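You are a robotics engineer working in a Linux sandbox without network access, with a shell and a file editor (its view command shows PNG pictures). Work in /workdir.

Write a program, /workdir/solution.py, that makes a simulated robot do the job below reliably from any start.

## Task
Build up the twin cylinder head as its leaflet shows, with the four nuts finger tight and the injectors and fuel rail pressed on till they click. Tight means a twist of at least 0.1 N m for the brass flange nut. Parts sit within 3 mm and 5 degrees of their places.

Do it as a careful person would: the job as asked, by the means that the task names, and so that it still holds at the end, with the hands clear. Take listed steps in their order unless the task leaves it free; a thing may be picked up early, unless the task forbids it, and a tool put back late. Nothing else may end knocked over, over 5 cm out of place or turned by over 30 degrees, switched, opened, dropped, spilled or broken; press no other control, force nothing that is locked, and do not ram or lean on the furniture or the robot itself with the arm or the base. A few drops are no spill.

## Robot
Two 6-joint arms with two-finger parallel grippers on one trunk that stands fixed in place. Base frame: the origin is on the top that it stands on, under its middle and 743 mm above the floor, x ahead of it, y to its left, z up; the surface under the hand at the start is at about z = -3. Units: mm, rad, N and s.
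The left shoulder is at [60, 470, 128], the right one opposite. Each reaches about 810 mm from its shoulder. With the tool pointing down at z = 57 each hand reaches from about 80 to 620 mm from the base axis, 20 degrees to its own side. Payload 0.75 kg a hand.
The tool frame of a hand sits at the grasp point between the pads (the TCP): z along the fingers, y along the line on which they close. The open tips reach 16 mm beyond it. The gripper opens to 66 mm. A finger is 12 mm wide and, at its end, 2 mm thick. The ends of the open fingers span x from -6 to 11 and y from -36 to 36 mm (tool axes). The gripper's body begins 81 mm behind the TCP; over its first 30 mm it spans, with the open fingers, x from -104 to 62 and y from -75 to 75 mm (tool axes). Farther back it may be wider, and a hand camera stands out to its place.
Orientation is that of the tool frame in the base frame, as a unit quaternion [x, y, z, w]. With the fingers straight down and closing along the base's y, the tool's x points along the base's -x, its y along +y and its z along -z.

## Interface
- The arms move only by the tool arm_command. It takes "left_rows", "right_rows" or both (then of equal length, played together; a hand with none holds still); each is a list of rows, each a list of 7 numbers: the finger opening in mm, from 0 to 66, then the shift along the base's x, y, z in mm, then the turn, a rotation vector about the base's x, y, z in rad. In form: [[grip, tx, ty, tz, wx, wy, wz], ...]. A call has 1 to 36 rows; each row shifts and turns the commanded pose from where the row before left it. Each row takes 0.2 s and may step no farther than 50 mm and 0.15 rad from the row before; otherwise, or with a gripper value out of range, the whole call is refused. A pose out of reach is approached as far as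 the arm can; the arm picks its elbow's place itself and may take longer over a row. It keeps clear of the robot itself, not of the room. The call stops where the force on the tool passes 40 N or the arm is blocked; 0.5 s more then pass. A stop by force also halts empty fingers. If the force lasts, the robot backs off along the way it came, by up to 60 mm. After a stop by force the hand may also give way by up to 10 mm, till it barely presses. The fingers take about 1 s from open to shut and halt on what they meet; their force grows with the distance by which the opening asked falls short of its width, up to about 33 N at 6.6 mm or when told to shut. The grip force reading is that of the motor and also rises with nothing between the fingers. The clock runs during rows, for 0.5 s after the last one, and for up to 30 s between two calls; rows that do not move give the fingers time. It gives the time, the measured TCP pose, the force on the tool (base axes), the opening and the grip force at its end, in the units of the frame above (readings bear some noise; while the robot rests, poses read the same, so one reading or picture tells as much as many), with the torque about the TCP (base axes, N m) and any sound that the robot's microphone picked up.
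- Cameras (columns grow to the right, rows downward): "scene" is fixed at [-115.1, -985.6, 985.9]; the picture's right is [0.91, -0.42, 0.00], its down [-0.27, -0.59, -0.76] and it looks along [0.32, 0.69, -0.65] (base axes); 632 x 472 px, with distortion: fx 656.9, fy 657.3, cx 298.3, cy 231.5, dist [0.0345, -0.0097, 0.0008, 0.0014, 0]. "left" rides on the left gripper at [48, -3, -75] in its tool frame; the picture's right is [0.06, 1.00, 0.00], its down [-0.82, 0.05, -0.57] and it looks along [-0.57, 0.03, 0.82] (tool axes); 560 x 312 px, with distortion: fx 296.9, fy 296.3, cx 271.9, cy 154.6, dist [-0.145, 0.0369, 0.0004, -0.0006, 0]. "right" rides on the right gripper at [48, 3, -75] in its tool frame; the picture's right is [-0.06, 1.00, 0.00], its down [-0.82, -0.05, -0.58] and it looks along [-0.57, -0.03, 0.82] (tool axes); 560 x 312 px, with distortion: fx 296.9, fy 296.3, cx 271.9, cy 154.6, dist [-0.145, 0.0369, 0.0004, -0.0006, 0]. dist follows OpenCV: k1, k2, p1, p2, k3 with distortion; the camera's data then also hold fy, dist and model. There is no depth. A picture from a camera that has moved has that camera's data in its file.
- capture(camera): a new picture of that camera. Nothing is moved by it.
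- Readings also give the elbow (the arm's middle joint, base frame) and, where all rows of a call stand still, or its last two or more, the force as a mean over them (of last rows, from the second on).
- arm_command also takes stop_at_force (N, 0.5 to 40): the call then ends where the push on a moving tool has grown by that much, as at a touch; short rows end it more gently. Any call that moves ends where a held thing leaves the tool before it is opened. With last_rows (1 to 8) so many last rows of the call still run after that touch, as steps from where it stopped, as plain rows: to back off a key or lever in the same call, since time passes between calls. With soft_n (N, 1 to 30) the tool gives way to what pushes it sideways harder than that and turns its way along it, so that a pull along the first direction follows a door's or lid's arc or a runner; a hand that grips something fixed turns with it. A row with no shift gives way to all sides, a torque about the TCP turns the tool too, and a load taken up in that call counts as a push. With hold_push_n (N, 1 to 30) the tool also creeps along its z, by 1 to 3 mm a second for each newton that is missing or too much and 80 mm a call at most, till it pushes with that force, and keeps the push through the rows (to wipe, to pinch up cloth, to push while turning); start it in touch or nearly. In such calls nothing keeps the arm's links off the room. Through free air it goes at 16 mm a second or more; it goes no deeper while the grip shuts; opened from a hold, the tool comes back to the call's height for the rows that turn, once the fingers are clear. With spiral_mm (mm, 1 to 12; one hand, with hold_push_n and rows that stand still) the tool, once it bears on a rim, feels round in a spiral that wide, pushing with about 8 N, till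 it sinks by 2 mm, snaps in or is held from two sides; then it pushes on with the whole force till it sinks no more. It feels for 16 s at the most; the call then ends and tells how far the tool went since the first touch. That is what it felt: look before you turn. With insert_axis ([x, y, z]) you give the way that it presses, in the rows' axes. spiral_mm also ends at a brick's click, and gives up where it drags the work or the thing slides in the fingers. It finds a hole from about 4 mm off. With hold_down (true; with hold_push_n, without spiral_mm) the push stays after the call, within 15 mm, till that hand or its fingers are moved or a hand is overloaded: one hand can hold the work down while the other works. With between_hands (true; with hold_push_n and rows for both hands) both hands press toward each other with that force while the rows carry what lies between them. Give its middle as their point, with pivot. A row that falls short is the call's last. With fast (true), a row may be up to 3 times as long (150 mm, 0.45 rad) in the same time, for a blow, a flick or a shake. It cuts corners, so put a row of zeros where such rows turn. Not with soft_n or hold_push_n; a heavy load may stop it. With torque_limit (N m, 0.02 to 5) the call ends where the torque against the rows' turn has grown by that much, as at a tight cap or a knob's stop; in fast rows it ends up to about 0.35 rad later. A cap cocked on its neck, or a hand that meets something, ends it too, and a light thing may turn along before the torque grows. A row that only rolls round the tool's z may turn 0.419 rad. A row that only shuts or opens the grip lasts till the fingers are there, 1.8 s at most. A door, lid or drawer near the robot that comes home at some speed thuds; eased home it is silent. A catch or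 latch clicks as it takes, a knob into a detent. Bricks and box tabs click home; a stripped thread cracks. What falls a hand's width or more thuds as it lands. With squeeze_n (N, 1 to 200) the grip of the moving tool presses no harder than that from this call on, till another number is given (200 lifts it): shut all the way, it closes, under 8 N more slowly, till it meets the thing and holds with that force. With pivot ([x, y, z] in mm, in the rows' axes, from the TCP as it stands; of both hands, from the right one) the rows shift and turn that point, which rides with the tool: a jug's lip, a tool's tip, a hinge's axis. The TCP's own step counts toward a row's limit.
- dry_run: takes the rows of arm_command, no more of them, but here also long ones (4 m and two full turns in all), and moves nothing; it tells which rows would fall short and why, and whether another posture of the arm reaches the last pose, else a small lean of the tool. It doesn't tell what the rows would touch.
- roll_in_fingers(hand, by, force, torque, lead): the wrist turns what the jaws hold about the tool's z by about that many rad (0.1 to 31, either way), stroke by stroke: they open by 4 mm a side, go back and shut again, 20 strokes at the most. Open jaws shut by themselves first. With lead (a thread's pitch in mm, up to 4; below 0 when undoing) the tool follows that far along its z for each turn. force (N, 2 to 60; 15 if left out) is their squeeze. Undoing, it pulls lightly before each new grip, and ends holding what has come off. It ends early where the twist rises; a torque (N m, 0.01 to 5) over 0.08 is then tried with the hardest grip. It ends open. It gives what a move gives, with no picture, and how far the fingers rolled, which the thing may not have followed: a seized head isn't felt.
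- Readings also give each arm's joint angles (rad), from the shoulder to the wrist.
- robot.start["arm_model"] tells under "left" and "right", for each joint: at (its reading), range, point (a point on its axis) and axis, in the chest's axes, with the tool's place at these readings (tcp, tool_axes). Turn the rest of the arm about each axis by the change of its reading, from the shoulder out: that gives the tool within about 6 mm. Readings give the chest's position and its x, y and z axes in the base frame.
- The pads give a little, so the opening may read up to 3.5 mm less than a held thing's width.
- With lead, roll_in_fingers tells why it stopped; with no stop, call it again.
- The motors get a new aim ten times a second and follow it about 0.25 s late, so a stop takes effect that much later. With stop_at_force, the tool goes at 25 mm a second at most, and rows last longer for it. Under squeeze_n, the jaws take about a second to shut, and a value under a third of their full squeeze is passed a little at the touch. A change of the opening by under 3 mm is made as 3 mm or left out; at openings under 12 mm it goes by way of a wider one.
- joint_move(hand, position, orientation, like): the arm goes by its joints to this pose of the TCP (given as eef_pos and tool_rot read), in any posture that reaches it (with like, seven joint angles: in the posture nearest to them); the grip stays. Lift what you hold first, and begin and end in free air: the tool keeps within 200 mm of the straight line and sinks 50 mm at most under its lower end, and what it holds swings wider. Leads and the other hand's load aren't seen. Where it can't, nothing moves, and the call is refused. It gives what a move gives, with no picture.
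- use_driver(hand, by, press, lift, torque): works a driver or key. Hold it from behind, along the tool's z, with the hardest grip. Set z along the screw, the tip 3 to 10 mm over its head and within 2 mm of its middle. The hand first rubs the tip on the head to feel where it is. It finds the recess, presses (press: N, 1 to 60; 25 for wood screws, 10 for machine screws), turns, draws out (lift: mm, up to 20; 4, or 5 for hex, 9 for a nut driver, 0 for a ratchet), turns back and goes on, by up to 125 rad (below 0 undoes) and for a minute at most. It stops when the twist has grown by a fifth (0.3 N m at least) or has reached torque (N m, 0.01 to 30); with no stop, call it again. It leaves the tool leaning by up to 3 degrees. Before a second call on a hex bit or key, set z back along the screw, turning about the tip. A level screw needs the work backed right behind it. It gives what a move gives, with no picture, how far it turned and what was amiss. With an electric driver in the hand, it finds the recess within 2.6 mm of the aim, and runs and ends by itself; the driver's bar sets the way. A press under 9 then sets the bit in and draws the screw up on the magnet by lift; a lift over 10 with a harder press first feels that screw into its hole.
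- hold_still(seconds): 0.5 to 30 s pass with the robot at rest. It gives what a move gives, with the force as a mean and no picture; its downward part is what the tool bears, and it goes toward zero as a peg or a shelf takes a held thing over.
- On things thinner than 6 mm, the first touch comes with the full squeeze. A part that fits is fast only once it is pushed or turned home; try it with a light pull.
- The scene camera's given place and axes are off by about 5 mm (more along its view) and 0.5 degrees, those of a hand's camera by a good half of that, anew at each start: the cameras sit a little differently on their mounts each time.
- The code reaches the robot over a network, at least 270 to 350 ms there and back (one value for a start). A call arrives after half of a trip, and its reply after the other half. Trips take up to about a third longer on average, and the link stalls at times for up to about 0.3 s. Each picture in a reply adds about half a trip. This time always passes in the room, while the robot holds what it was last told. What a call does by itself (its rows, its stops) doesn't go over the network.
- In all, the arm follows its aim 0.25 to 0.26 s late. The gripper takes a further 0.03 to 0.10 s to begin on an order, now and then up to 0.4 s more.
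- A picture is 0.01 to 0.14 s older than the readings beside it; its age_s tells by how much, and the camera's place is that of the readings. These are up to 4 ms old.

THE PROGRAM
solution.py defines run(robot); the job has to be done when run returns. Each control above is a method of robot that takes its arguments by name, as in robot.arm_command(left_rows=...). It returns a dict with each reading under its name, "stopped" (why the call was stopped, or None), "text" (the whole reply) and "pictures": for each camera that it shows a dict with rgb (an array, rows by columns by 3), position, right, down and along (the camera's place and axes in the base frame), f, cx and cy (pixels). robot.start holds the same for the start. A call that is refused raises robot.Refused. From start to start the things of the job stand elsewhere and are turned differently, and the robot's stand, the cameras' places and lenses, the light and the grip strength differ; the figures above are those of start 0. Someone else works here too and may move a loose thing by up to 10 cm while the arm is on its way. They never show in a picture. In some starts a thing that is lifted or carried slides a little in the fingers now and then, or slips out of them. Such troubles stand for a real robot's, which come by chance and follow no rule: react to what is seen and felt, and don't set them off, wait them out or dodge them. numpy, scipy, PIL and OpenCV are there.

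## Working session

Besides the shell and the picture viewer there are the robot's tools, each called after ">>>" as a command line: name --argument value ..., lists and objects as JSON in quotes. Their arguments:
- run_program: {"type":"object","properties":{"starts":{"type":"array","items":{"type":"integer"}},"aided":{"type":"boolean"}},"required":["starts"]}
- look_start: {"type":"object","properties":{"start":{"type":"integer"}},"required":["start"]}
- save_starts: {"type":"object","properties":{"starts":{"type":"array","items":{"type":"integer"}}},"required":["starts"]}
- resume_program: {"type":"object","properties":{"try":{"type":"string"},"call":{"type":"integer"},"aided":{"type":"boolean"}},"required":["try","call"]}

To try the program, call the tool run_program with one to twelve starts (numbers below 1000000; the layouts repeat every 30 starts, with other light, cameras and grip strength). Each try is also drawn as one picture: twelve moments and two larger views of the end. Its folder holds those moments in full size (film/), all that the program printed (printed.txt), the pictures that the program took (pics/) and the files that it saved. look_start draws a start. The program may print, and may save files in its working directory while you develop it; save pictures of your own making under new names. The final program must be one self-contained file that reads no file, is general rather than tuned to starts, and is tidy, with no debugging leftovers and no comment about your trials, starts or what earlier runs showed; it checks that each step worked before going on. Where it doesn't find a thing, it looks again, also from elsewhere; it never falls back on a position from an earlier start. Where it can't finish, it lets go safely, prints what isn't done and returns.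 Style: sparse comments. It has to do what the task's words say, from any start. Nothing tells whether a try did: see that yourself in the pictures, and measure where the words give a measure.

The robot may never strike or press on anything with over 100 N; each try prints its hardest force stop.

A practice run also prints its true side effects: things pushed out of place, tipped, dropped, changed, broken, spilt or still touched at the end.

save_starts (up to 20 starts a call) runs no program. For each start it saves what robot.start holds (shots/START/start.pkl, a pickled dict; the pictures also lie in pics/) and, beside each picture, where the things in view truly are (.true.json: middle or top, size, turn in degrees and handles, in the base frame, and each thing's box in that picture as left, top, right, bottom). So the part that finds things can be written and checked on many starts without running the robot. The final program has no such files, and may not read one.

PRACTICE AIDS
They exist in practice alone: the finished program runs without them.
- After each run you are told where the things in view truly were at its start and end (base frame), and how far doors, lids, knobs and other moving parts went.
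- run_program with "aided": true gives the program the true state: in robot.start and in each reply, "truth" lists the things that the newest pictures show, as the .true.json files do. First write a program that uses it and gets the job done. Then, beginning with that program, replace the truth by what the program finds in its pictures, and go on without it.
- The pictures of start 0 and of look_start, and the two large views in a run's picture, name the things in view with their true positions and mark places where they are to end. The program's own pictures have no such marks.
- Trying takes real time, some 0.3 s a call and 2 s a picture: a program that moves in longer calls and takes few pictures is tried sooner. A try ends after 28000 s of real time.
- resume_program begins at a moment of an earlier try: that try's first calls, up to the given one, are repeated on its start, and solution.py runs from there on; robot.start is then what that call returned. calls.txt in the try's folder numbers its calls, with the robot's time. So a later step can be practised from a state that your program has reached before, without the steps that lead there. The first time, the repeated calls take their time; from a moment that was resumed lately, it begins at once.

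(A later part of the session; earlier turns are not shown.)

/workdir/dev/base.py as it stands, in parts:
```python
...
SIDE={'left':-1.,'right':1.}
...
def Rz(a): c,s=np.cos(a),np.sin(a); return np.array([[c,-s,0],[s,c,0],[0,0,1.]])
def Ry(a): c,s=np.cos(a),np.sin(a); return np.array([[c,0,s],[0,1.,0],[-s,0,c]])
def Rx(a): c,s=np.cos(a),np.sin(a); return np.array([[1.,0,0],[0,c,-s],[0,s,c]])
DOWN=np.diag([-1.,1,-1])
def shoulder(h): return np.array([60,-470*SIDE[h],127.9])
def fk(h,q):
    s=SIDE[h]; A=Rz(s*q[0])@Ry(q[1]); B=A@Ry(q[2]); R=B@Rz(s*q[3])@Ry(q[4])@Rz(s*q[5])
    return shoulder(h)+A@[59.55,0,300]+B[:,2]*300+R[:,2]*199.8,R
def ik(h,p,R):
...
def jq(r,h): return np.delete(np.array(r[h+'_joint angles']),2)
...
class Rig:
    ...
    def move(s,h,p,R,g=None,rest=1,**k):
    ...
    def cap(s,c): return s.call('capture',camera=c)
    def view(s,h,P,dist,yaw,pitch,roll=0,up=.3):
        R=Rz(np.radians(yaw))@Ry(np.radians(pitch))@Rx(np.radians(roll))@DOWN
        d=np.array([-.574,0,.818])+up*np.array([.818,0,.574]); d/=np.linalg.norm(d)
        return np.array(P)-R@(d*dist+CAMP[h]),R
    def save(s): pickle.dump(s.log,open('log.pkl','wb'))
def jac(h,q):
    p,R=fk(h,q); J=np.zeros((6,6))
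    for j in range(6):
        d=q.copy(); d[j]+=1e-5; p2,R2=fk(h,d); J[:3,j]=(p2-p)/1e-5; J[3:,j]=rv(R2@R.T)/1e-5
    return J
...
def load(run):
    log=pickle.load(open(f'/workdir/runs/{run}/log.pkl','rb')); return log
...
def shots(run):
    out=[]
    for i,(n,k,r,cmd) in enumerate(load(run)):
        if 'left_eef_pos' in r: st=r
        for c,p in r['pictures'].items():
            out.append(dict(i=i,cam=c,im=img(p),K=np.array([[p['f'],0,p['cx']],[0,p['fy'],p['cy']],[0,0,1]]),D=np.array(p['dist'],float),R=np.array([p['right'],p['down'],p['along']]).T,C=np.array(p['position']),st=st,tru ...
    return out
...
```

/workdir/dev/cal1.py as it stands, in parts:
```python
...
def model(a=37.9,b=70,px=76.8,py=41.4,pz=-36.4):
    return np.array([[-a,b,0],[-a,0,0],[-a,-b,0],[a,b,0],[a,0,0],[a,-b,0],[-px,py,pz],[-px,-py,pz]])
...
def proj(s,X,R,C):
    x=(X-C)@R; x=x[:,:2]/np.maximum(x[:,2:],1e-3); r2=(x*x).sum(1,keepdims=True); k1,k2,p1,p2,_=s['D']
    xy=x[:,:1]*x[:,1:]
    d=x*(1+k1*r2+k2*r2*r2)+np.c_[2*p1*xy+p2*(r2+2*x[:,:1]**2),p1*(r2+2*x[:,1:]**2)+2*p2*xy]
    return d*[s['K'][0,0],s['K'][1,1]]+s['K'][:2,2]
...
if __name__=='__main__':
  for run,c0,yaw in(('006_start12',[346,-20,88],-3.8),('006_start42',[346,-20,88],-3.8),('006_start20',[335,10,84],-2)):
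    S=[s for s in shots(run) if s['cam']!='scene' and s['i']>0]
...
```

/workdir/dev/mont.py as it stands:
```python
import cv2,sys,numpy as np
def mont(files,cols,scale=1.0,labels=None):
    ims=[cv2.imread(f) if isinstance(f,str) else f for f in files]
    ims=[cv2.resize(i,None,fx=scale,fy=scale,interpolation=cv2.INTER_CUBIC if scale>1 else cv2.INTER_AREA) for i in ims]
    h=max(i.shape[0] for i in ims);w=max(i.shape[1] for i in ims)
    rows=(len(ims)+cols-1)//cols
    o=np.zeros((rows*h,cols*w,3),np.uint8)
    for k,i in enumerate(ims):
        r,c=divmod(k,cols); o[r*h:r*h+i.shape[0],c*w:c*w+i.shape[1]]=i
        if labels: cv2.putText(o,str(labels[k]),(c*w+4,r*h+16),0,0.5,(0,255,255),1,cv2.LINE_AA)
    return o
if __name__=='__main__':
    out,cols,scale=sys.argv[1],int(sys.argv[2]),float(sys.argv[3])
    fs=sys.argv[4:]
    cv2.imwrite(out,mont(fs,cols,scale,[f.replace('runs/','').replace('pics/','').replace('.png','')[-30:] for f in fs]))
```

```bash
cd /workdir; sed -i 's/\[346,-20,88\],-3.8/[346,3,76],-1/g; s/\[335,10,84\],-2/[348,-27,73],-3/' dev/cal1.py; python3 dev/cal1.py
cat > /tmp/k.py <<'E'
import sys; sys.path.insert(0,'/workdir/dev')
from cal1 import *
np.set_printoptions(precision=2)
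G=dict(mp=[2]*3,mr=[.005]*3,jo=[.05]*6,sag=[.02]*4,bt=[.02]*2,bp=[5]*3,bl=[.02]*6,ln=[3]*3,intr=[.01,.02,.02],gain=[.02]*6,tw=[.01]*4,sg=[.01]*4)
for run,c0,yaw in(('006_start12',[346,3,76],-1),('006_start42',[346,3,76],-1),('006_start20',[348,-27,73],-3)):
    S=[s for s in pickle.load(open(f'/tmp/{run}.pkl','rb')) if len(s['m'])>=5]
    log=load(run)
    for s in S:
        h=s['cam'];q=jq(s['st'],h)
        p,R=fk(h,q); s['q']=q; s['Rc']=R.T@s['R']; s['pc']=R.T@(s['C']-s['st'][h+'_eef_pos'])
        s['J']=jac(h,q)
        rows=[r for j in(s['i']-2,s['i']-1) for r in log[j][1].get(h+'_rows',[]) if np.any(r[1:])]
        s['dir']=np.sign(np.linalg.solve(s['J'],rows[-1][1:]))
    for h in SIDE:
        T=[s for s in S if s['cam']==h]
        Rc=Rot.from_matrix([s['Rc'] for s in T]).mean().as_matrix(); pc=np.mean([s['pc'] for s in T],0)
        for s in T:
            s['Rc']=Rc;s['pc']=pc; q=ik(h,s['C']-s['R']@Rc.T@pc,s['R']@Rc.T)
            if q is not None: s['q']=q
    for mode in('mp mr jo','mp mr jo bp','mp mr jo bp bt','mp mr jo bp bl','mp mr jo bp sag','mp mr jo bp ln','mp mr jo bp intr','mp mr jo bp gain','mp mr jo bp tw','mp mr jo bp sg','mp mr jo bp bt bl sag ln intr gain tw sg'):
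        ks=mode.split(); pr=np.concatenate([G[k] for k in ks]); n=len(pr)
        def unpack(y):
            P={k:np.zeros(len(v)) for k,v in G.items()};o=0
            for k in ks: P[k]=y[o:o+len(G[k])];o+=len(G[k])
            return P
        def res(x):
            X=model(37.9+x[5],70,76.8+x[6],41.4+x[7],-36.4+x[8])*(1+x[4])@Rz(np.radians(yaw)+x[3]).T+c0+x[:3]
            r=[];PP={'left':unpack(x[9:9+n]),'right':unpack(x[9+n:])}
            for s in S:
                h=s['cam'];P=PP[h]; q=s['q']+P['jo']+P['bl']*s['dir']+P['gain']*(s['q']-[.9,.3,1.1,0,1.7,.9])
                q[1:5]+=-s['J'][2,1:5]*P['sag']/300-np.tanh(s['J'][2,1:5]/10)*P['sg']
                sg=SIDE[h];tw=P['tw']
                A=Rx(P['bt'][0])@Ry(P['bt'][1])@Rz(sg*q[0])@Rx(tw[0])@Ry(q[1]); B=A@Rx(tw[1])@Ry(q[2]); R=B@Rz(sg*q[3])@Rx(tw[2])@Ry(q[4])@Rx(tw[3])@Rz(sg*q[5])
                p=shoulder(h)+P['bp']+A@[59.55,0,300+P['ln'][0]]+B[:,2]*(300+P['ln'][1])+R[:,2]*(199.8+P['ln'][2])
                m=[a[0] for a in s['m']]
                uv=proj(s,X[m],R@Rx(P['mr'][0])@Ry(P['mr'][1])@Rz(P['mr'][2])@s['Rc'],p+R@(s['pc']+P['mp']))
                d=(uv-s['K'][:2,2]); uv=uv+d*(P['intr'][0]+P['intr'][1]*(d*d).sum(1,keepdims=True)/9e4+P['intr'][2]*np.array([0,1]))
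                r.append((uv-[a[1] for a in s['m']]).ravel()/.2)
            return np.concatenate(r+[x[9:9+n]/pr,x[9+n:]/pr])
        f=least_squares(res,np.zeros(9+2*n),x_scale='jac',max_nfev=6)
        f=least_squares(res,f.x,loss='soft_l1',x_scale='jac',max_nfev=10)
        print(run,mode,'med px %.3f'%(np.median(np.abs(f.fun[:-2*n]))*.2*1.48),'cost %.0f'%f.cost,f.x[:3],f.x[3:5]*100,f.x[5:9])
        if len(ks)>5:
          for o in(9,9+n): print('    ',*[f"{k} {v if k in('mp','bp','ln') else v*1000}" for k,v in unpack(f.x[o:o+n]).items()])
E
python3 /tmp/k.py
```

```text
[0, 5, 6, 3, 8, 6, 5, 8, 6, 0, 5, 7, 6, 6, 7, 5, 6, 6, 4, 5, 0, 5, 6, 6, 8, 4, 7, 7, 6, 6, 5, 6, 5, 4, 5, 7, 5, 5, 5, 6, 6, 5, 5, 7, 0, 5, 4, 6, 5, 4, 7, 8, 5, 5, 5, 7] 4.6771854405732425 7.448861744174987
[0, 4, 6, 4, 8, 6, 5, 8, 7, 0, 6, 7, 6, 7, 6, 5, 7, 7, 4, 5, 0, 5, 7, 7, 8, 4, 7, 7, 5, 6, 5, 6, 5, 4, 5, 6, 4, 5, 5, 6, 7, 5, 6, 7, 0, 5, 4, 6, 5, 0, 7, 8, 5, 5, 5, 7] 4.7360054614603015 7.574199779383055
[0, 4, 7, 3, 8, 4, 6, 7, 7, 0, 5, 6, 6, 8, 6, 5, 6, 6, 0, 5, 0, 5, 6, 7, 8, 0, 7, 7, 6, 5, 5, 6, 6, 5, 4, 6, 6, 6, 5, 6, 6, 5, 5, 7, 0, 5, 4, 6, 5, 5, 8, 8, 5, 5, 5, 7] 4.607916782564793 7.468886275767862
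006_start12 mp mr jo med px 2.398 cost 5466 [ -2.14 -10.96   3.03] [ 0.35 -1.3 ] [-0.51 -0.54 -0.22 -2.13]
006_start12 mp mr jo bp med px 2.196 cost 4984 [-2.2  -5.55  1.35] [-1.5  -1.97] [ 0.51 -0.59 -0.02 -1.82]
006_start12 mp mr jo bp bt med px 1.534 cost 3606 [-2.55 -5.03  1.14] [-1.73 -1.97] [ 0.6  -0.36  0.92 -1.07]
006_start12 mp mr jo bp bl med px 4.154 cost 9182 [ 0.24 -6.37  1.13] [-0.57 -0.71] [ 0.05 -1.05 -0.78 -2.59]
006_start12 mp mr jo bp sag med px 3.102 cost 8341 [ 0.07 -6.75  1.54] [-1.3  -0.93] [ 0.22 -0.32  0.12 -3.55]
006_start12 mp mr jo bp ln med px 2.731 cost 6356 [-1.34 -6.9   1.2 ] [-1.31 -1.55] [-0.42 -0.34  0.17 -0.89]
006_start12 mp mr jo bp intr med px 3.052 cost 7549 [-0.12 -6.22  0.29] [-0.98 -1.48] [ 0.37 -0.97 -0.51 -2.44]
006_start12 mp mr jo bp gain med px 2.501 cost 6199 [-0.63 -6.62  0.5 ] [-1.58 -1.09] [ 0.12 -0.91 -0.78 -0.45]
006_start12 mp mr jo bp tw med px 1.954 cost 4222 [-2.09 -3.93  0.57] [ 0.08 -1.74] [-0.01 -0.38 -1.15 -1.1 ]
006_start12 mp mr jo bp sg med px 3.922 cost 9746 [ 0.82 -7.09  0.88] [-0.26 -0.91] [ 0.33 -1.14 -0.29 -1.86]
006_start12 mp mr jo bp bt bl sag ln intr gain tw sg med px 2.681 cost 5658 [-0.7  -4.95  0.46] [-0.65  0.4 ] [ 0.18  0.32 -1.14 -0.24]
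     mp [-0.05  1.69  0.51] mr [-3.21  0.9  -9.28] jo [-3.89  0.44  2.51  4.62  7.66 11.59] sag [ 0.28  1.86  2.42 10.68] bt [0.43 0.41] bp [0.64 4.8  0.25] bl [-1.18 -0.39 -0.64  0.5   1.87  0.62] ln [-0.92 -3.54  0.51] intr [ 2.37 24.1  -4.15] gain [-18.11  -0.81   0.98  -0.91  -7.68   2.52] tw [-24.65  -8.16  -6.25   3.34] sg [ 0.44  2.51 -4.15 -3.94]
     mp [ 1.36 -0.22  2.39] mr [ 2.64  1.43 11.56] jo [ 0.77 -1.77 -3.1  14.9  -8.83 21.96] sag [-1.35 -2.11  8.29 -7.21] bt [ 1.65 -0.55] bp [ 0.6   5.68 -0.58] bl [ 2.21 -0.17  0.09  2.97 -3.11 14.76] ln [2.01 4.13 2.37] intr [ -6.82 -25.02 -12.47] gain [ 23.97   1.64  -0.54  -6.64  -1.84 -15.6 ] tw [32.37  3.74 10.21 -9.24] sg [-1.72 -3.09 -0.18 -0.83]
006_start42 mp mr jo med px 2.986 cost 7734 [ -0.13 -13.54   1.46] [-0.94 -1.07] [ 0.46 -0.55  0.16 -3.04]
006_start42 mp mr jo bp med px 3.106 cost 6225 [-0.93 -5.85  2.61] [-1.33 -1.85] [ 0.08 -0.62  0.13 -1.03]
006_start42 mp mr jo bp bt med px 2.929 cost 7508 [-0.59 -7.    1.14] [-1.2  -1.36] [ 0.2   0.14  0.33 -1.79]
006_start42 mp mr jo bp bl med px 3.359 cost 7539 [-0.4  -5.68  2.22] [-0.96 -1.84] [ 0.05 -1.18 -0.19 -2.72]
006_start42 mp mr jo bp sag med px 3.063 cost 8117 [ 0.19 -4.92  0.4 ] [-1.77 -1.25] [ 0.12 -0.41 -0.05 -2.57]
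006_start42 mp mr jo bp ln med px 1.652 cost 3949 [-2.41 -4.26  2.77] [-1.01 -1.96] [ 0.05 -0.38 -0.15 -0.82]
006_start42 mp mr jo bp intr med px 2.655 cost 6010 [-1.55 -4.56  1.17] [-2.41 -3.1 ] [ 0.46  0.47  1.09 -1.09]
006_start42 mp mr jo bp gain med px 3.308 cost 7711 [ 0.   -6.49  0.18] [-0.97 -0.39] [ 0.1  -0.69 -0.15 -1.63]
006_start42 mp mr jo bp tw med px 2.325 cost 5370 [-2.01 -5.79  1.1 ] [-0.54 -2.95] [0.73 0.14 0.82 5.4 ]
006_start42 mp mr jo bp sg med px 3.526 cost 8946 [ 0.35 -6.74  0.91] [-0.99 -1.16] [ 0.02 -0.67 -0.23 -2.12]
006_start42 mp mr jo bp bt bl sag ln intr gain tw sg med px 2.295 cost 5475 [-0.2  -4.93  0.6 ] [-0.58 -0.07] [ 0.25  0.59  0.06 -1.84]
     mp [-0.22  1.34 -0.2 ] mr [-3.53  0.18 -6.2 ] jo [-2.93  0.01  2.54  4.4   8.77  8.18] sag [-0.3   1.95 -1.57  8.82] bt [-0.03 -0.07] bp [0.41 4.25 0.33] bl [-0.85  0.39 -2.3   0.83  2.07 -2.  ] ln [-1.06 -4.03 -0.2 ] intr [ 0.29 22.75 -7.21] gain [-12.27  -6.15   1.8    0.84  -7.15   2.96] tw [-19.7   -6.63  -6.78   3.64] sg [ 0.01  2.53 -2.11 -2.18]
     mp [ 1.28 -0.53  3.63] mr [1.58 2.1  9.92] jo [ 2.   -5.08 -3.08  9.81 -7.59 15.78] sag [-3.1  -2.22 16.26 -5.51] bt [3.3  1.11] bp [ 0.16  6.65 -0.69] bl [ 1.99  0.93  0.21  1.97 -2.95 18.23] ln [2.57 2.56 3.67] intr [-0.33 -3.57 -5.88] gain [ 38.3  -11.53  -4.21  -9.95  -3.79  -7.11] tw [29.59  6.51  8.92 -7.98] sg [-4.82 -3.07  0.33 -0.48]
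006_start20 mp mr jo med px 0.989 cost 1918 [-0.25 -4.76  0.16] [ 0.42 -1.42] [ 0.14  0.34 -0.02 -0.62]
006_start20 mp mr jo bp med px 1.169 cost 2464 [-0.21 -3.08  0.01] [ 0.46 -1.23] [ 0.02  0.48 -0.06 -1.56]
006_start20 mp mr jo bp bt med px 0.678 cost 1438 [-0.48 -2.89  0.16] [ 0.04 -1.44] [ 0.12  0.32 -0.13 -0.28]
006_start20 mp mr jo bp bl med px 1.085 cost 2163 [-0.27 -3.15  0.15] [ 0.41 -1.57] [ 0.09  0.17  0.15 -1.21]
006_start20 mp mr jo bp sag med px 0.506 cost 871 [-1.03 -2.91 -0.21] [-0.61 -1.11] [-0.04  0.33 -0.05 -0.6 ]
006_start20 mp mr jo bp ln med px 0.930 cost 1803 [-0.31 -2.2   0.08] [ 0.38 -1.01] [ 0.18  0.23 -0.18 -0.21]
006_start20 mp mr jo bp intr med px 0.973 cost 1999 [-0.33 -3.34 -0.14] [ 0.37 -1.18] [ 0.12  0.05 -0.17 -0.58]
006_start20 mp mr jo bp gain med px 0.786 cost 1718 [-0.53 -3.29 -0.2 ] [-0.18 -1.17] [ 0.27  0.52 -0.06 -0.33]
006_start20 mp mr jo bp tw med px 0.722 cost 1417 [-0.49 -3.02 -0.54] [-0.28 -1.36] [ 0.14  0.38 -0.13 -0.16]
006_start20 mp mr jo bp sg med px 0.447 cost 794 [-0.82 -2.28 -0.31] [-0.77 -1.35] [ 0.12  0.42 -0.11 -0.61]
006_start20 mp mr jo bp bt bl sag ln intr gain tw sg med px 0.645 cost 1336 [-0.36 -2.24  0.02] [ 0.06 -0.74] [ 0.07  0.64  0.02 -0.19]
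     mp [-1.07  0.89 -1.06] mr [-4.3  -1.88  7.31] jo [ -3.12   0.13   1.09   2.72   4.18 -15.55] sag [-0.09  0.73 -2.39  0.1 ] bt [ 0.07 -1.6 ] bp [1.18 3.44 0.93] bl [-0.43 -0.5   0.16 -0.69  0.78 -0.79] ln [-0.48 -1.71 -1.08] intr [  6.4  -23.54   2.06] gain [-6.58 -5.53 -1.28  2.08  0.03  0.46] tw [-9.22 -0.72 -2.09  1.59] sg [ 0.13  1.09 -0.07 -0.79]
     mp [ 1.54 -1.74  1.14] mr [ 6.18  1.2  21.07] jo [ 1.7  -0.26 -2.49  4.63 -9.08 29.61] sag [  0.2   -1.61  -5.02 -11.93] bt [0.37 1.19] bp [-0.42  2.02 -1.55] bl [ 0.47  0.92  0.42 -0.03 -0.67  7.48] ln [0.6  2.19 1.16] intr [-8.46 -7.73 -7.53] gain [13.22  7.28  2.94  1.59 -3.65 -3.71] tw [ 7.23  1.46  2.2  -3.71] sg [-0.26 -2.49  0.16 -0.03]
```

```bash
cd /workdir; cat >> dev/base.py <<'E'
class Fit: pass
def gn(res,x,npri=0,it=8):
    x=np.array(x,float)
    for k in range(it):
        r=res(x); J=np.array([(res(x+1e-5*e)-r)/1e-5 for e in np.eye(len(x))]).T
        c=max(2.,3*np.median(np.abs(r)))
        w=1/np.sqrt(1+(r/c)**2); 
        if npri: w[-npri:]=1
        x-=np.linalg.lstsq(J*w[:,None],r*w,rcond=None)[0]
    f=Fit(); f.x=x; f.fun=res(x); f.cost=np.sum(np.log1p((f.fun/2)**2))*2; f.sd=np.sqrt(np.diag(np.linalg.pinv((J*w[:,None]).T@(J*w[:,None])))); return f
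E
python3 - <<'E'
s=open('/tmp/k.py').read()
s=s.replace("        f=least_squares(res,np.zeros(9+2*n),x_scale='jac',max_nfev=6)\n        f=least_squares(res,f.x,loss='soft_l1',x_scale='jac',max_nfev=10)\n","        f=gn(res,np.zeros(9+2*n),2*n,6)\n")
s=s.replace("np.set_printoptions(precision=2)","np.set_printoptions(precision=1)")
open('/tmp/k.py','w').write(s)
E
cp /tmp/k.py dev/cal2.py; python3 /tmp/k.py
```

```text
006_start12 mp mr jo med px 0.313 cost 458 [ 1.3 -0.3  0.2] [ 0.4 -0.5] [ 0.2  0.5 -0.2 -0.1]
006_start12 mp mr jo bp med px 0.232 cost 324 [-1.2 -0.7  0.1] [ 0.3 -0.3] [ 0.2  0.4 -0.2 -0.2]
006_start12 mp mr jo bp bt med px 0.201 cost 293 [-1.  -0.5  1.1] [ 0.4 -0.3] [ 0.2  0.4 -0.2 -0.4]
006_start12 mp mr jo bp bl med px 0.205 cost 303 [-1.2 -0.7  0.1] [ 0.3 -0.3] [ 0.2  0.5 -0.2 -0.2]
006_start12 mp mr jo bp sag med px 0.219 cost 300 [-0.9 -0.5  1.3] [ 0.4 -0.2] [ 0.2  0.4 -0.2 -0.2]
006_start12 mp mr jo bp ln med px 0.226 cost 316 [-2.  -0.6  0.1] [ 0.3 -0.5] [ 0.2  0.4 -0.2 -0.2]
006_start12 mp mr jo bp intr med px 0.230 cost 319 [-1.3 -0.6  0.2] [ 0.3 -0.3] [ 0.2  0.5 -0.2 -0.2]
006_start12 mp mr jo bp gain med px 0.195 cost 293 [-0.8 -1.2 -0.1] [0.3 0.4] [ 0.2  0.4 -0.2 -0.2]
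006_start12 mp mr jo bp tw med px 0.185 cost 248 [-1.2 -0.6  0.5] [ 0.3 -0.2] [ 0.2  0.4 -0.2 -0.4]
006_start12 mp mr jo bp sg med px 0.230 cost 313 [-1.2 -0.6  0.3] [ 0.3 -0.3] [ 0.2  0.5 -0.2 -0.2]
006_start12 mp mr jo bp bt bl sag ln intr gain tw sg med px 0.126 cost 136 [-1.9 -2.8  1. ] [0.1 0. ] [ 0.2  0.4 -0.2 -0.4]
     mp [ 0.8 -1.5  0.1] mr [-5.4  3.   0.3] jo [-36.3 -21.8  16.9  50.9  44.3  15.7] sag [ 13.1 -16.5   6.9   3.2] bt [-2.1  0.9] bp [ 0.4  1.7 -0.7] bl [-0.1 -0.1 -0.1 -0.1 -0.2 -0.4] ln [-0.1  0.7  0.1] intr [ 0.1 -0.3 -0.2] gain [ 0.2 -9.8  2.3  6.7  0.4 -0.1] tw [ 1.4  0.2  2.7 -0.2] sg [-0.9  0.7 -0.2  0.2]
     mp [ 2.9  0.3 -0.5] mr [3.2 2.9 0.3] jo [ -0.3  16.   -7.3  47.1 -56.8  31.7] sag [ -6.5   6.  -12.9   4.1] bt [ 9.  -8.5] bp [-0.4 -1.7  0.7] bl [ 0.1  0.4  0.1  0.1 -0.1  1.4] ln [-2.3 -1.3 -1. ] intr [-1.4  1.4 -0.2] gain [ 8.7 16.3  8.4 -9.4  5.2 -0. ] tw [-3.3 -0.5  0.6 -7.7] sg [ 0.6 -0.3 -0.1 -0.2]
006_start42 mp mr jo med px 0.265 cost 417 [ 0.8 -0.4  0.1] [ 0.4 -0.6] [ 0.2  0.7 -0.2 -0.1]
006_start42 mp mr jo bp med px 0.211 cost 294 [-1.4 -0.6  0.1] [ 0.3 -0.3] [ 0.2  0.5 -0.2 -0.2]
006_start42 mp mr jo bp bt med px 0.201 cost 268 [-1.1 -0.5  1.2] [ 0.4 -0.4] [ 0.2  0.5 -0.2 -0.3]
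006_start42 mp mr jo bp bl med px 0.193 cost 281 [-1.6 -0.8  0.3] [ 0.3 -0.4] [ 0.2  0.5 -0.2 -0.2]
006_start42 mp mr jo bp sag med px 0.197 cost 275 [-1.  -0.8  1. ] [ 0.3 -0.3] [ 0.2  0.5 -0.2 -0.3]
006_start42 mp mr jo bp ln med px 0.216 cost 291 [-1.9 -0.5  0. ] [ 0.3 -0.5] [ 0.2  0.5 -0.2 -0.2]
006_start42 mp mr jo bp intr med px 0.189 cost 287 [-1.3 -0.6 -0. ] [ 0.3 -0.3] [ 0.2  0.5 -0.2 -0.2]
006_start42 mp mr jo bp gain med px 0.182 cost 256 [-0.9 -1.   0.5] [0.3 0.2] [ 0.2  0.5 -0.2 -0.2]
006_start42 mp mr jo bp tw med px 0.171 cost 203 [-1.1 -0.6  0.7] [ 0.4 -0.2] [ 0.2  0.5 -0.2 -0.4]
006_start42 mp mr jo bp sg med px 0.217 cost 284 [-1.4 -0.6  0.2] [ 0.3 -0.3] [ 0.2  0.5 -0.2 -0.2]
006_start42 mp mr jo bp bt bl sag ln intr gain tw sg med px 0.120 cost 106 [-2.1 -0.5  0.5] [ 0.3 -0.1] [ 0.2  0.5 -0.2 -0.4]
     mp [ 0.5 -1.1  0.1] mr [-1.8  2.9  0.2] jo [-38.9  -3.3   9.9  50.7  45.    8.1] sag [  2.2  -5.6 -11.6   6.9] bt [-8.9 -2.3] bp [ 0.4  1.7 -0.3] bl [ 0.  -0.1 -0.  -0.1 -0.1 -0.3] ln [-0.5  0.2  0.1] intr [-1.8 -1.7 -1.4] gain [  2.4   1.9   1.1 -11.2   0.6   0.4] tw [ 2.9 -0.6  2.1  0.2] sg [-0.1  0.4 -0.1  0.2]
     mp [ 2.1 -0.5 -0.7] mr [-0.1  2.2  0.5] jo [  2.1  12.1  -3.4  48.6 -59.2  27.9] sag [-2.1  0.2 -2.2 12.2] bt [ 7.3 -6.4] bp [-0.4 -1.7  0.3] bl [ 0.1  0.4 -0.3 -0.1 -0.3  0.9] ln [-1.1 -0.8 -1.6] intr [0.5 0.5 0.1] gain [ 5.3 10.7  8.7 -0.6  7.6 -0.1] tw [-5.1 -1.  -0.6 -7.4] sg [ 0.5 -0.1 -0.1 -0.5]
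006_start20 mp mr jo med px 0.181 cost 203 [ 0.4 -1.  -1.7] [-0.2 -1.1] [ 0.2  0.5 -0.2 -0.3]
006_start20 mp mr jo bp med px 0.172 cost 186 [-0.4 -1.1 -1.8] [-0.2 -1. ] [ 0.2  0.5 -0.1 -0.3]
006_start20 mp mr jo bp bt med px 0.145 cost 150 [-0.4 -1.  -1.6] [-0.1 -1. ] [ 0.2  0.4 -0.2 -0.4]
006_start20 mp mr jo bp bl med px 0.148 cost 150 [-0.4 -1.2 -2.2] [-0.2 -1. ] [ 0.2  0.5 -0.1 -0.3]
006_start20 mp mr jo bp sag med px 0.171 cost 170 [-0.2 -0.5 -2. ] [-0.2 -1. ] [ 0.2  0.5 -0.2 -0.3]
006_start20 mp mr jo bp ln med px 0.174 cost 185 [-0.6 -0.8 -1.8] [-0.2 -1.1] [ 0.2  0.5 -0.1 -0.3]
006_start20 mp mr jo bp intr med px 0.172 cost 182 [-0.4 -1.1 -1.7] [-0.2 -1. ] [ 0.2  0.5 -0.1 -0.3]
006_start20 mp mr jo bp gain med px 0.159 cost 162 [-0.5 -1.5 -2.2] [-0.3 -0.6] [ 0.2  0.5 -0.1 -0.3]
006_start20 mp mr jo bp tw med px 0.166 cost 162 [-0.1 -1.1 -1.6] [-0.2 -1. ] [ 0.2  0.4 -0.1 -0.4]
006_start20 mp mr jo bp sg med px 0.171 cost 179 [-0.5 -1.1 -2. ] [-0.2 -1. ] [ 0.2  0.5 -0.1 -0.3]
006_start20 mp mr jo bp bt bl sag ln intr gain tw sg med px 0.101 cost 80 [-0.8 -3.4 -2.4] [-0.3 -1. ] [ 0.2  0.4 -0.2 -0.4]
     mp [-1.1  1.5  0.2] mr [-3.3 -0.9 -0.1] jo [-11.7   4.9  -5.1  11.6  17.5 -31.1] sag [-1.1  4.   6.2  0.1] bt [-5.3  0.4] bp [ 0.1  0.1 -0.3] bl [-0.2 -0.   0.2 -0.1  0.2 -0.1] ln [0.3 0.8 0.4] intr [ 1.7 -0.4 -0.2] gain [-1.7  1.9 -0.8  1.3 -0.4  0.1] tw [0.1 0.5 0.4 0.6] sg [ 0.2 -0.2  0.4  0.1]
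     mp [ 2.6 -2.5  0.3] mr [5.  4.6 1.3] jo [  1.7  13.6  -1.8  14.9 -33.   55.8] sag [-6.5  9.3  3.7 -0.1] bt [ 4.7 -8.3] bp [-0.1 -0.1  0.3] bl [0.1 0.1 0.2 0.1 0.1 0.5] ln [-1.5 -0.7  0.7] intr [ 1.7  0.8 -0.2] gain [ 5.2 10.1  1.3 -1.9  0.9 -0.4] tw [-1.3 -0.8 -1.6 -1.1] sg [ 0.5 -0.1  0.2 -0. ]
```

```bash
cd /workdir; cat > solution.py <<'E'
import sys; sys.path.insert(0,'/workdir/dev')
from base import *
OFF={'left':np.radians([-2.65,-0.03,-0.01,2.88,2.66,0.52]),'right':np.radians([-0.08,0.3,-0.24,2.96,-3.33,1.51])}
def run(robot):
    g=Rig(robot)
    def go(h,p,R,**k):
        q=ik(h,p,R)
        if q is None: print('no',p); return False
        g.move(h,*fk(h,q-OFF[h]),rest=2,**k); return True
    def see(h,name,P,views):
        for i,(d,y,pt) in enumerate(views):
            while 1:
                p,R=g.view(h,P,d,y,pt,0,.25)
                if p[2]>P[2]+42: break
                d+=5
            if i==0: go(h,[p[0],p[1],180],R)
            if go(h,p,R): g.cap(h); print(len(g.log)-1,name,d,y,pt)
        go(h,[p[0],p[1],180],R)
    g.move('left',[330,330,280],DOWN)
    see('right','inj',[394,-371,4],[(120,0,35),(120,-90,35),(120,0,-25),(120,-90,-25),(120,90,-25),(120,170,-10)])
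    see('right','nut',[331,-339,1],[(120,0,35),(120,0,-30)])
    see('right','cap',[258,-281,4],[(120,0,35),(120,126,-25),(120,-54,-25)])
    see('right','rail',[409,-202,5],[(160,-15,35),(150,75,-20),(170,-15,-15),(150,150,0)])
    see('right','stand',[495,-215,15],[(150,0,20),(150,60,-10)])
    see('right','leaf',[560,-105,40],[(140,0,-30)])
    see('right','leaf',[580,-65,115],[(140,10,-40)])
    see('right','leaf',[600,-160,180],[(140,10,-40)])
    see('right','leaf',[600,-65,180],[(140,20,-40)])
    g.move('right',[330,-330,280],DOWN)
    for gap in (50,35,20,12,0,66):
        r=g.rows('right',[[gap,0,0,0,0,0,0]]); g.cap('right'); print(len(g.log)-1,gap,r['right_finger_gap'],r['right_grasp_force'],r['t'])
    see('left','leaf',[585,30,115],[(140,-10,-40)])
    see('left','leaf',[570,80,40],[(140,0,-30)])
    see('left','cam',[534,342,40],[(200,0,30),(200,0,-20)])
    see('left','tap',[319,312,15],[(120,0,35),(120,-30,-30)])
    go('left',[300,60,250],Rz(-np.pi/2)@Ry(-1.2)@DOWN)
    for yaw in(0,90):
        go('right',[300,-50,240],Rz(np.radians(yaw))@DOWN); g.cap('left'); print(len(g.log)-1,'hand')
    g.save()
E
```

```text
(no output)
```

>>> run_program --starts '[12]' --aided true

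```text
start 12: the program ran to its end; ended at 211 s after 97 calls; force stops 0; side effects: none; picture: runs/007_start12/film.png
truly, at the start (base frame, mm): shimmed tappet middle [319.0, 312.0, 8.0], turned -44.0 degrees; shimmed tappet middle [246.0, 346.0, 8.0], turned 11.0 degrees; shimmed tappet middle [476.0, -27.0, 8.0], turned 12.0 degrees; shimmed tappet middle [131.0, 144.0, 8.0], turned -149.0 degrees; camshaft middle [534.0, 342.0, 18.0], turned -87.0 degrees; cam bearing cap middle [258.0, -281.0, 4.0], turned 126.0 degrees; cam bearing cap middle [465.0, -139.0, 4.0], turned 168.0 degrees; brass flange nut middle [442.0, 93.0, 1.0], turned -28.0 degrees; brass flange nut middle [569.0, -381.0, 1.0], turned -136.0 degrees; brass flange nut middle [173.0, 23.0, 1.0], turned 61.0 degrees; brass flange nut middle [331.0, -339.0, 1.0], turned 148.0 degrees; port injector middle [571.0, -312.0, 4.0], turned 120.0 degrees; port injector middle [394.0, -371.0, 4.0], turned 3.0 degrees; fuel rail middle [409.0, -202.0, 5.0], turned 75.0 degrees; cylinder head leaflet middle [638.0, -17.0, 117.0], turned -93.0 degrees; long lead boot middle [293.0, 478.0, 4.0], turned -2.0 degrees
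truly, at the end (base frame, mm): shimmed tappet middle [319.0, 312.0, 8.0], turned -44.0 degrees; shimmed tappet middle [246.0, 346.0, 8.0], turned 11.0 degrees; shimmed tappet middle [476.0, -27.0, 8.0], turned 12.0 degrees; shimmed tappet middle [131.0, 144.0, 8.0], turned -149.0 degrees; camshaft middle [534.0, 342.0, 18.0], turned -87.0 degrees; cam bearing cap middle [258.0, -281.0, 4.0], turned 126.0 degrees; cam bearing cap middle [465.0, -139.0, 4.0], turned 168.0 degrees; brass flange nut middle [173.0, 23.0, 1.0], turned 61.0 degrees; brass flange nut middle [331.0, -339.0, 1.0], turned 148.0 degrees; port injector middle [571.0, -312.0, 4.0], turned 120.0 degrees; port injector middle [394.0, -371.0, 4.0], turned 3.0 degrees; fuel rail middle [409.0, -202.0, 5.0], turned 75.0 degrees; cylinder head leaflet middle [641.0, -20.0, 117.0], turned -91.0 degrees
4 inj 135 0 35
6 inj 135 -90 35
8 inj 135 0 -25
10 inj 135 -90 -25
13 inj 135 90 -25
15 inj 130 170 -10
19 nut 135 0 35
21 nut 135 0 -30
25 cap 135 0 35
27 cap 135 126 -25
30 cap 135 -54 -25
34 rail 160 -15 35
36 rail 150 75 -20
38 rail 170 -15 -15
40 rail 150 150 0
no [np.float64(509.50696395833546), np.float64(-218.45), 180]
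43 stand 150 0 20
45 stand 150 60 -10
49 leaf 140 0 -30
53 leaf 150 10 -40
57 leaf 150 10 -40
61 leaf 150 20 -40
65 50 50.0 0.0 155.0
67 35 35.1 0.0 156.8
69 20 20.0 0.0 158.6
71 12 11.8 0.1 160.3
73 0 0.0 25.9 162.1
75 66 65.9 0.1 164.5
78 leaf 145 -10 -40
82 leaf 140 0 -30
no [np.float64(568.4859291302009), np.float64(344.0), 180]
no [568.486 344.    149.519]
85 cam 200 0 -20
89 tap 135 0 35
91 tap 135 -30 -30
95 hand
97 hand
```

```bash
cd /workdir; cat > dev/crop.py <<'E'
import sys; sys.path.insert(0,'/workdir/dev')
from base import *
from mont import mont
run,out,cols,sc=sys.argv[1],sys.argv[2],int(sys.argv[3]),float(sys.argv[4])
x0,y0,x1,y1=map(int,sys.argv[5].split(','))
ids=list(map(int,sys.argv[6:]))
S={s['i']:s for s in shots(run)}
cv2.imwrite(out,mont([S[i]['im'][y0:y1,x0:x1][::-1,::-1].copy() for i in ids],cols,sc,ids))
E
python3 dev/crop.py 007_start12 v/a.jpg 4 2.4 175,0,375,170 4 6 8 10 13 15 19 21 25 27 89 91
python3 dev/crop.py 007_start12 v/b.jpg 3 1.7 100,0,450,200 34 36 38 40 43 45 49 53 57 61 78 85
```

```text
(no output)
```

View /workdir/v/a.jpg

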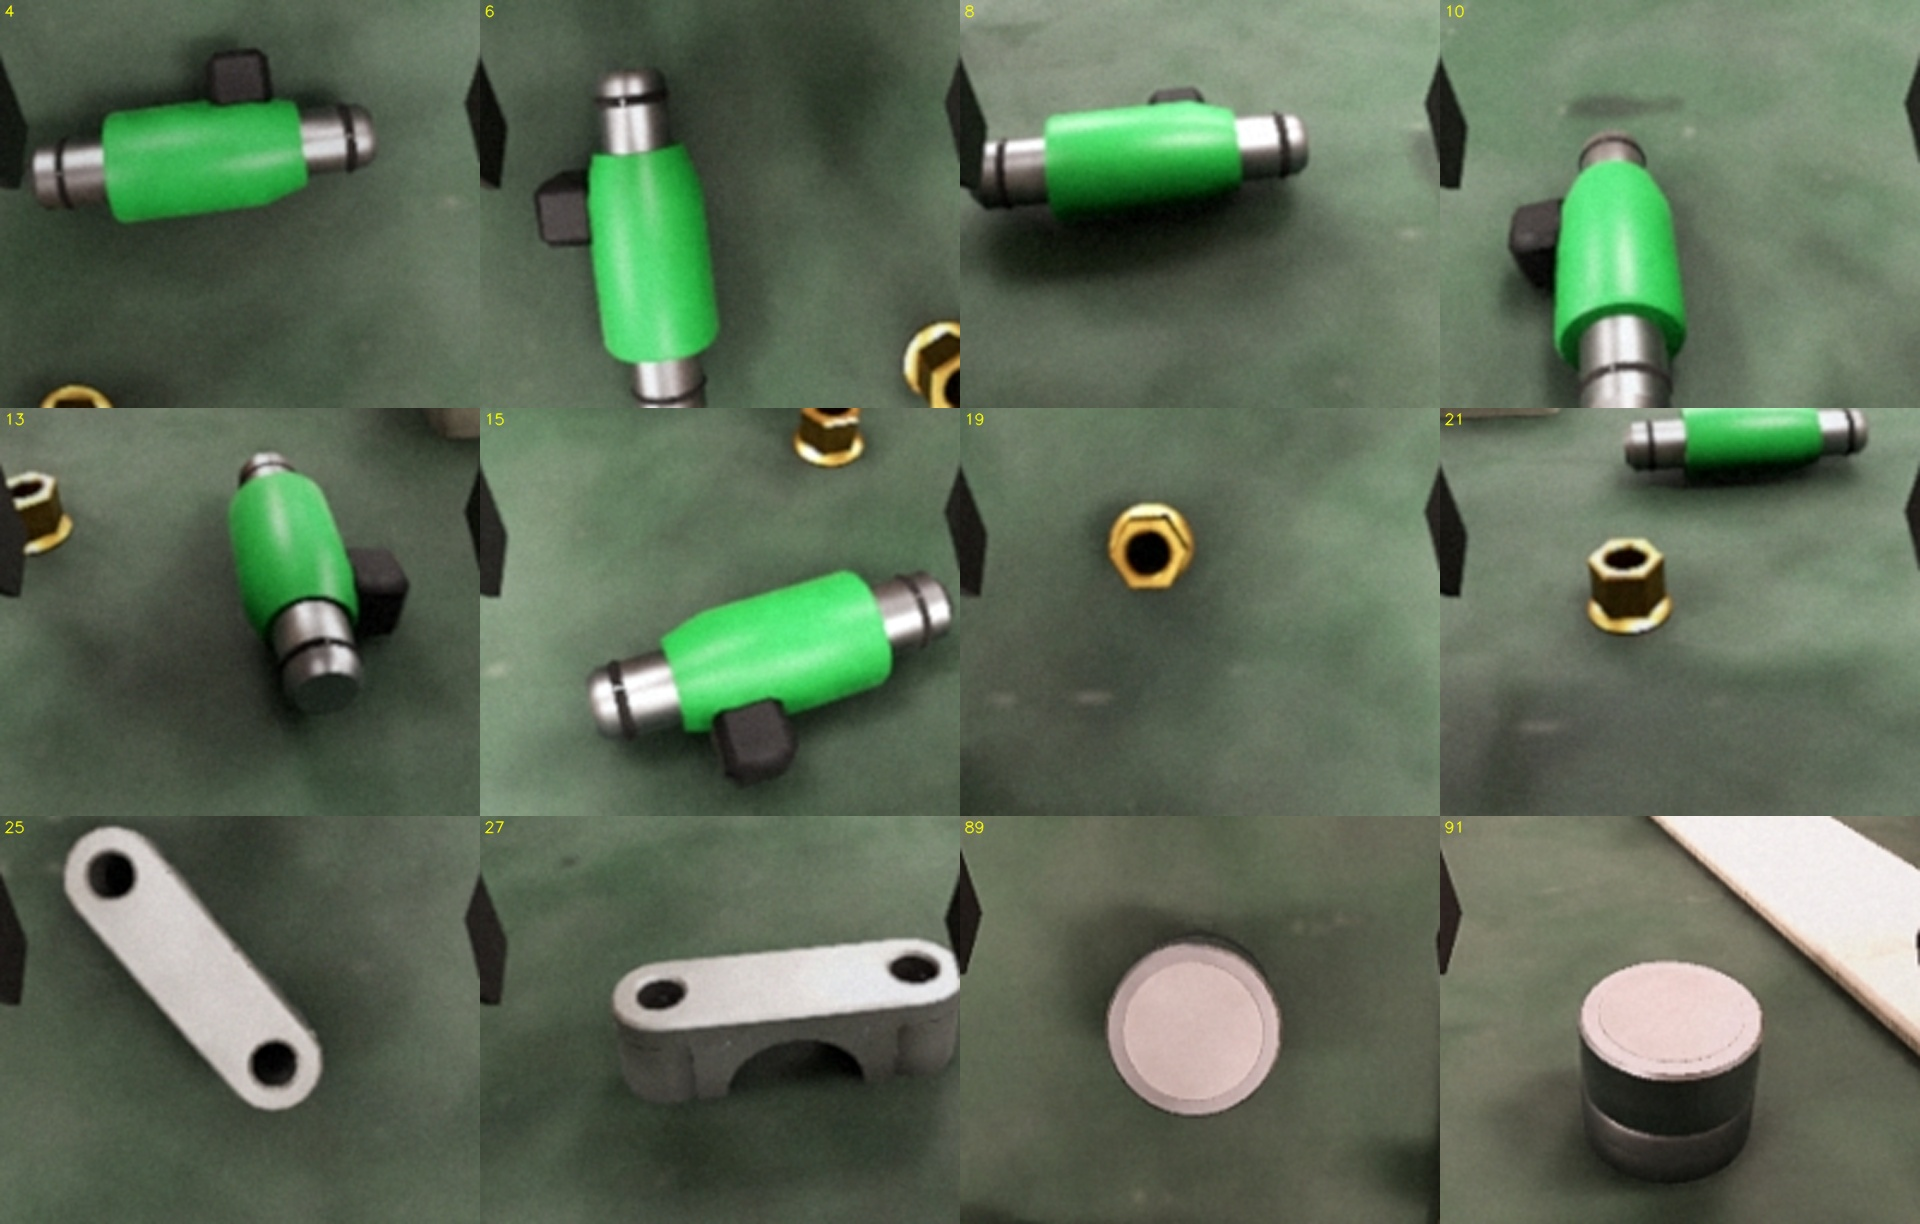

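View /workdir/v/b.jpg

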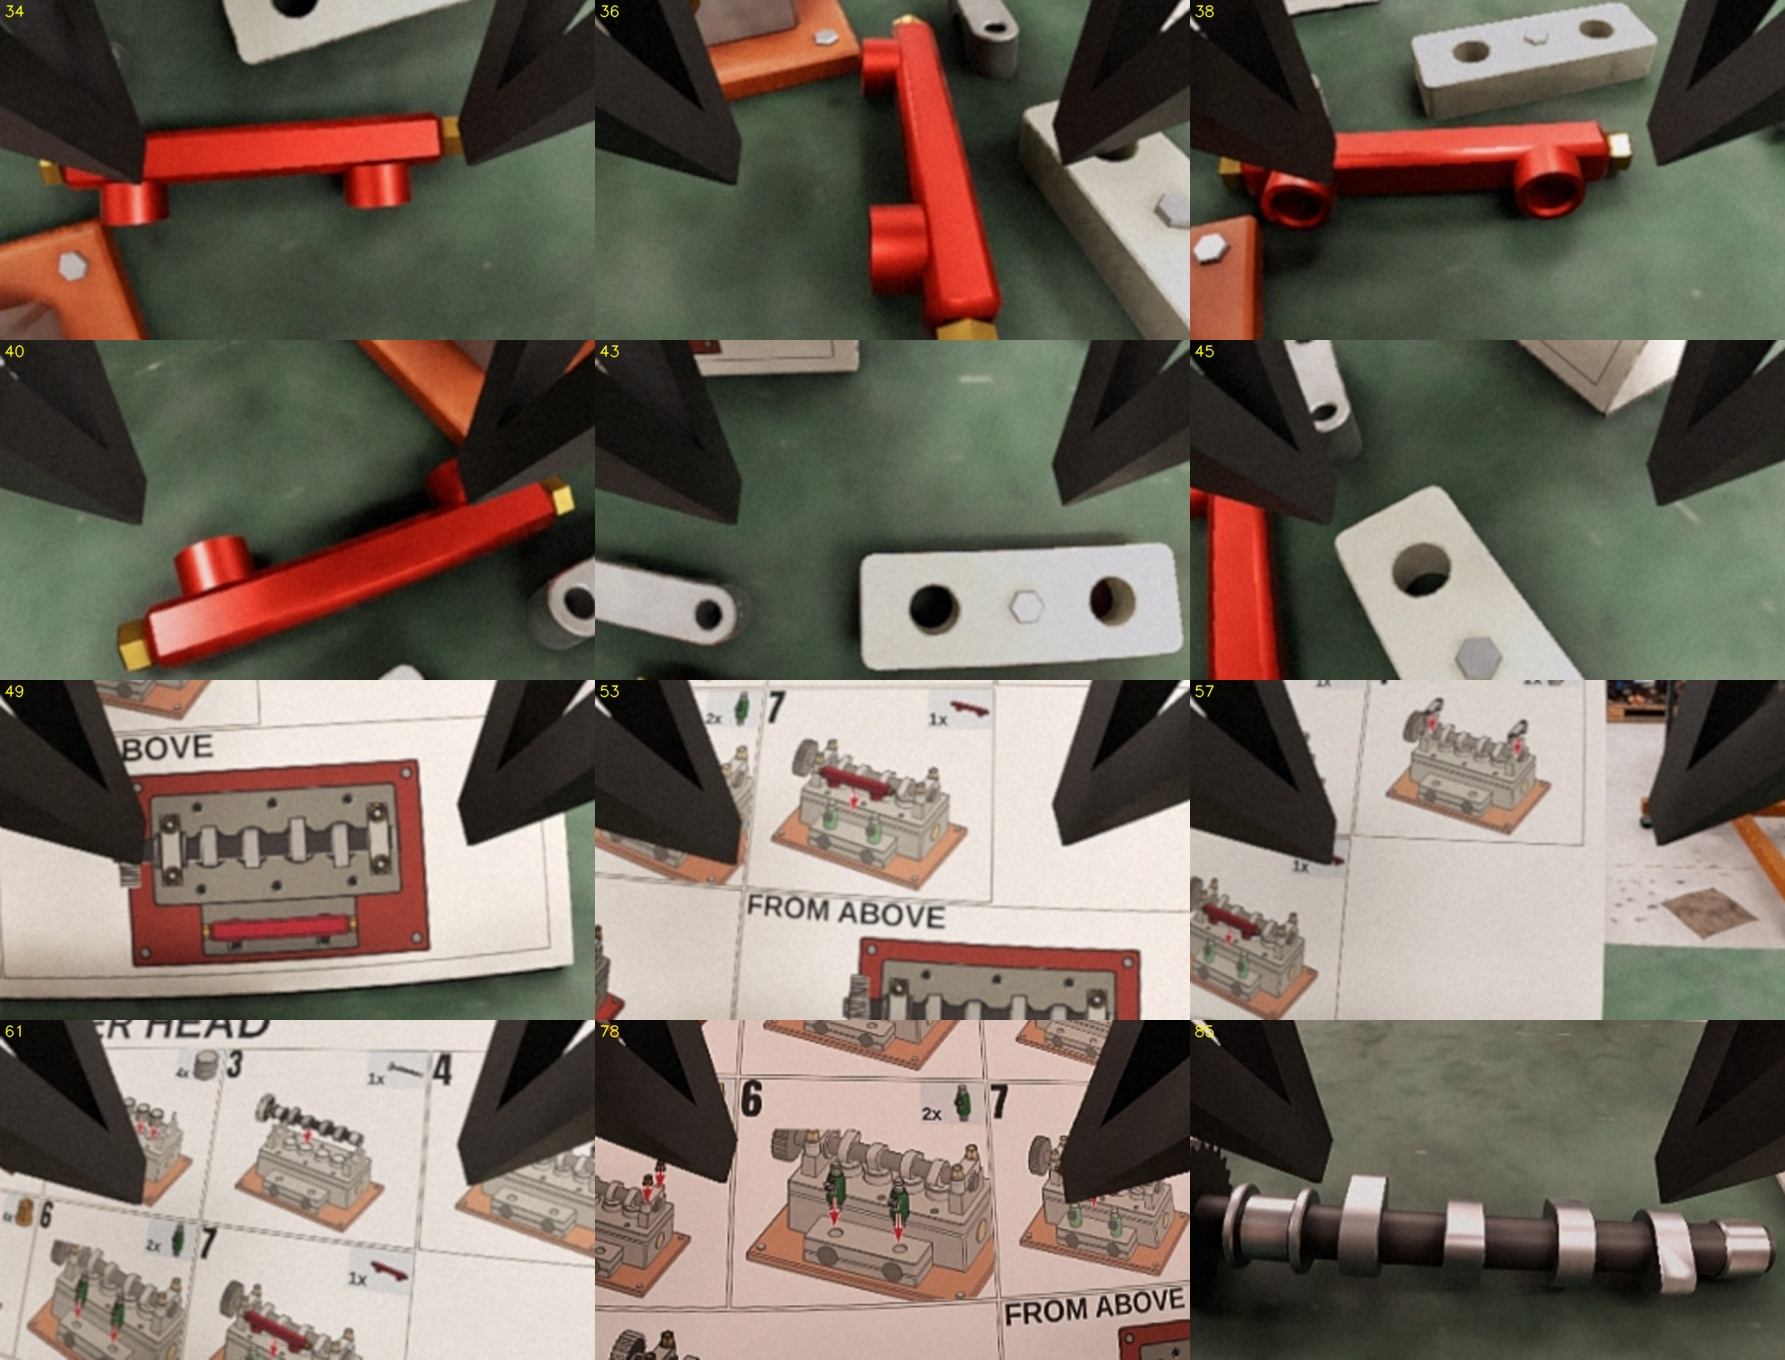

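```bash
cd /workdir
python3 - <<'E'
import sys; sys.path.insert(0,'/workdir/dev')
from base import *
from mont import mont
S={s['i']:s for s in shots('007_start12')}
f=lambda im:(255*(im/255.)**.6).astype(np.uint8)
cv2.imwrite('v/a.jpg',mont([f(S[i]['im']) for i in(75,67,71,73,95,97)],2,1.5))
E
```

```text
(no output)
```

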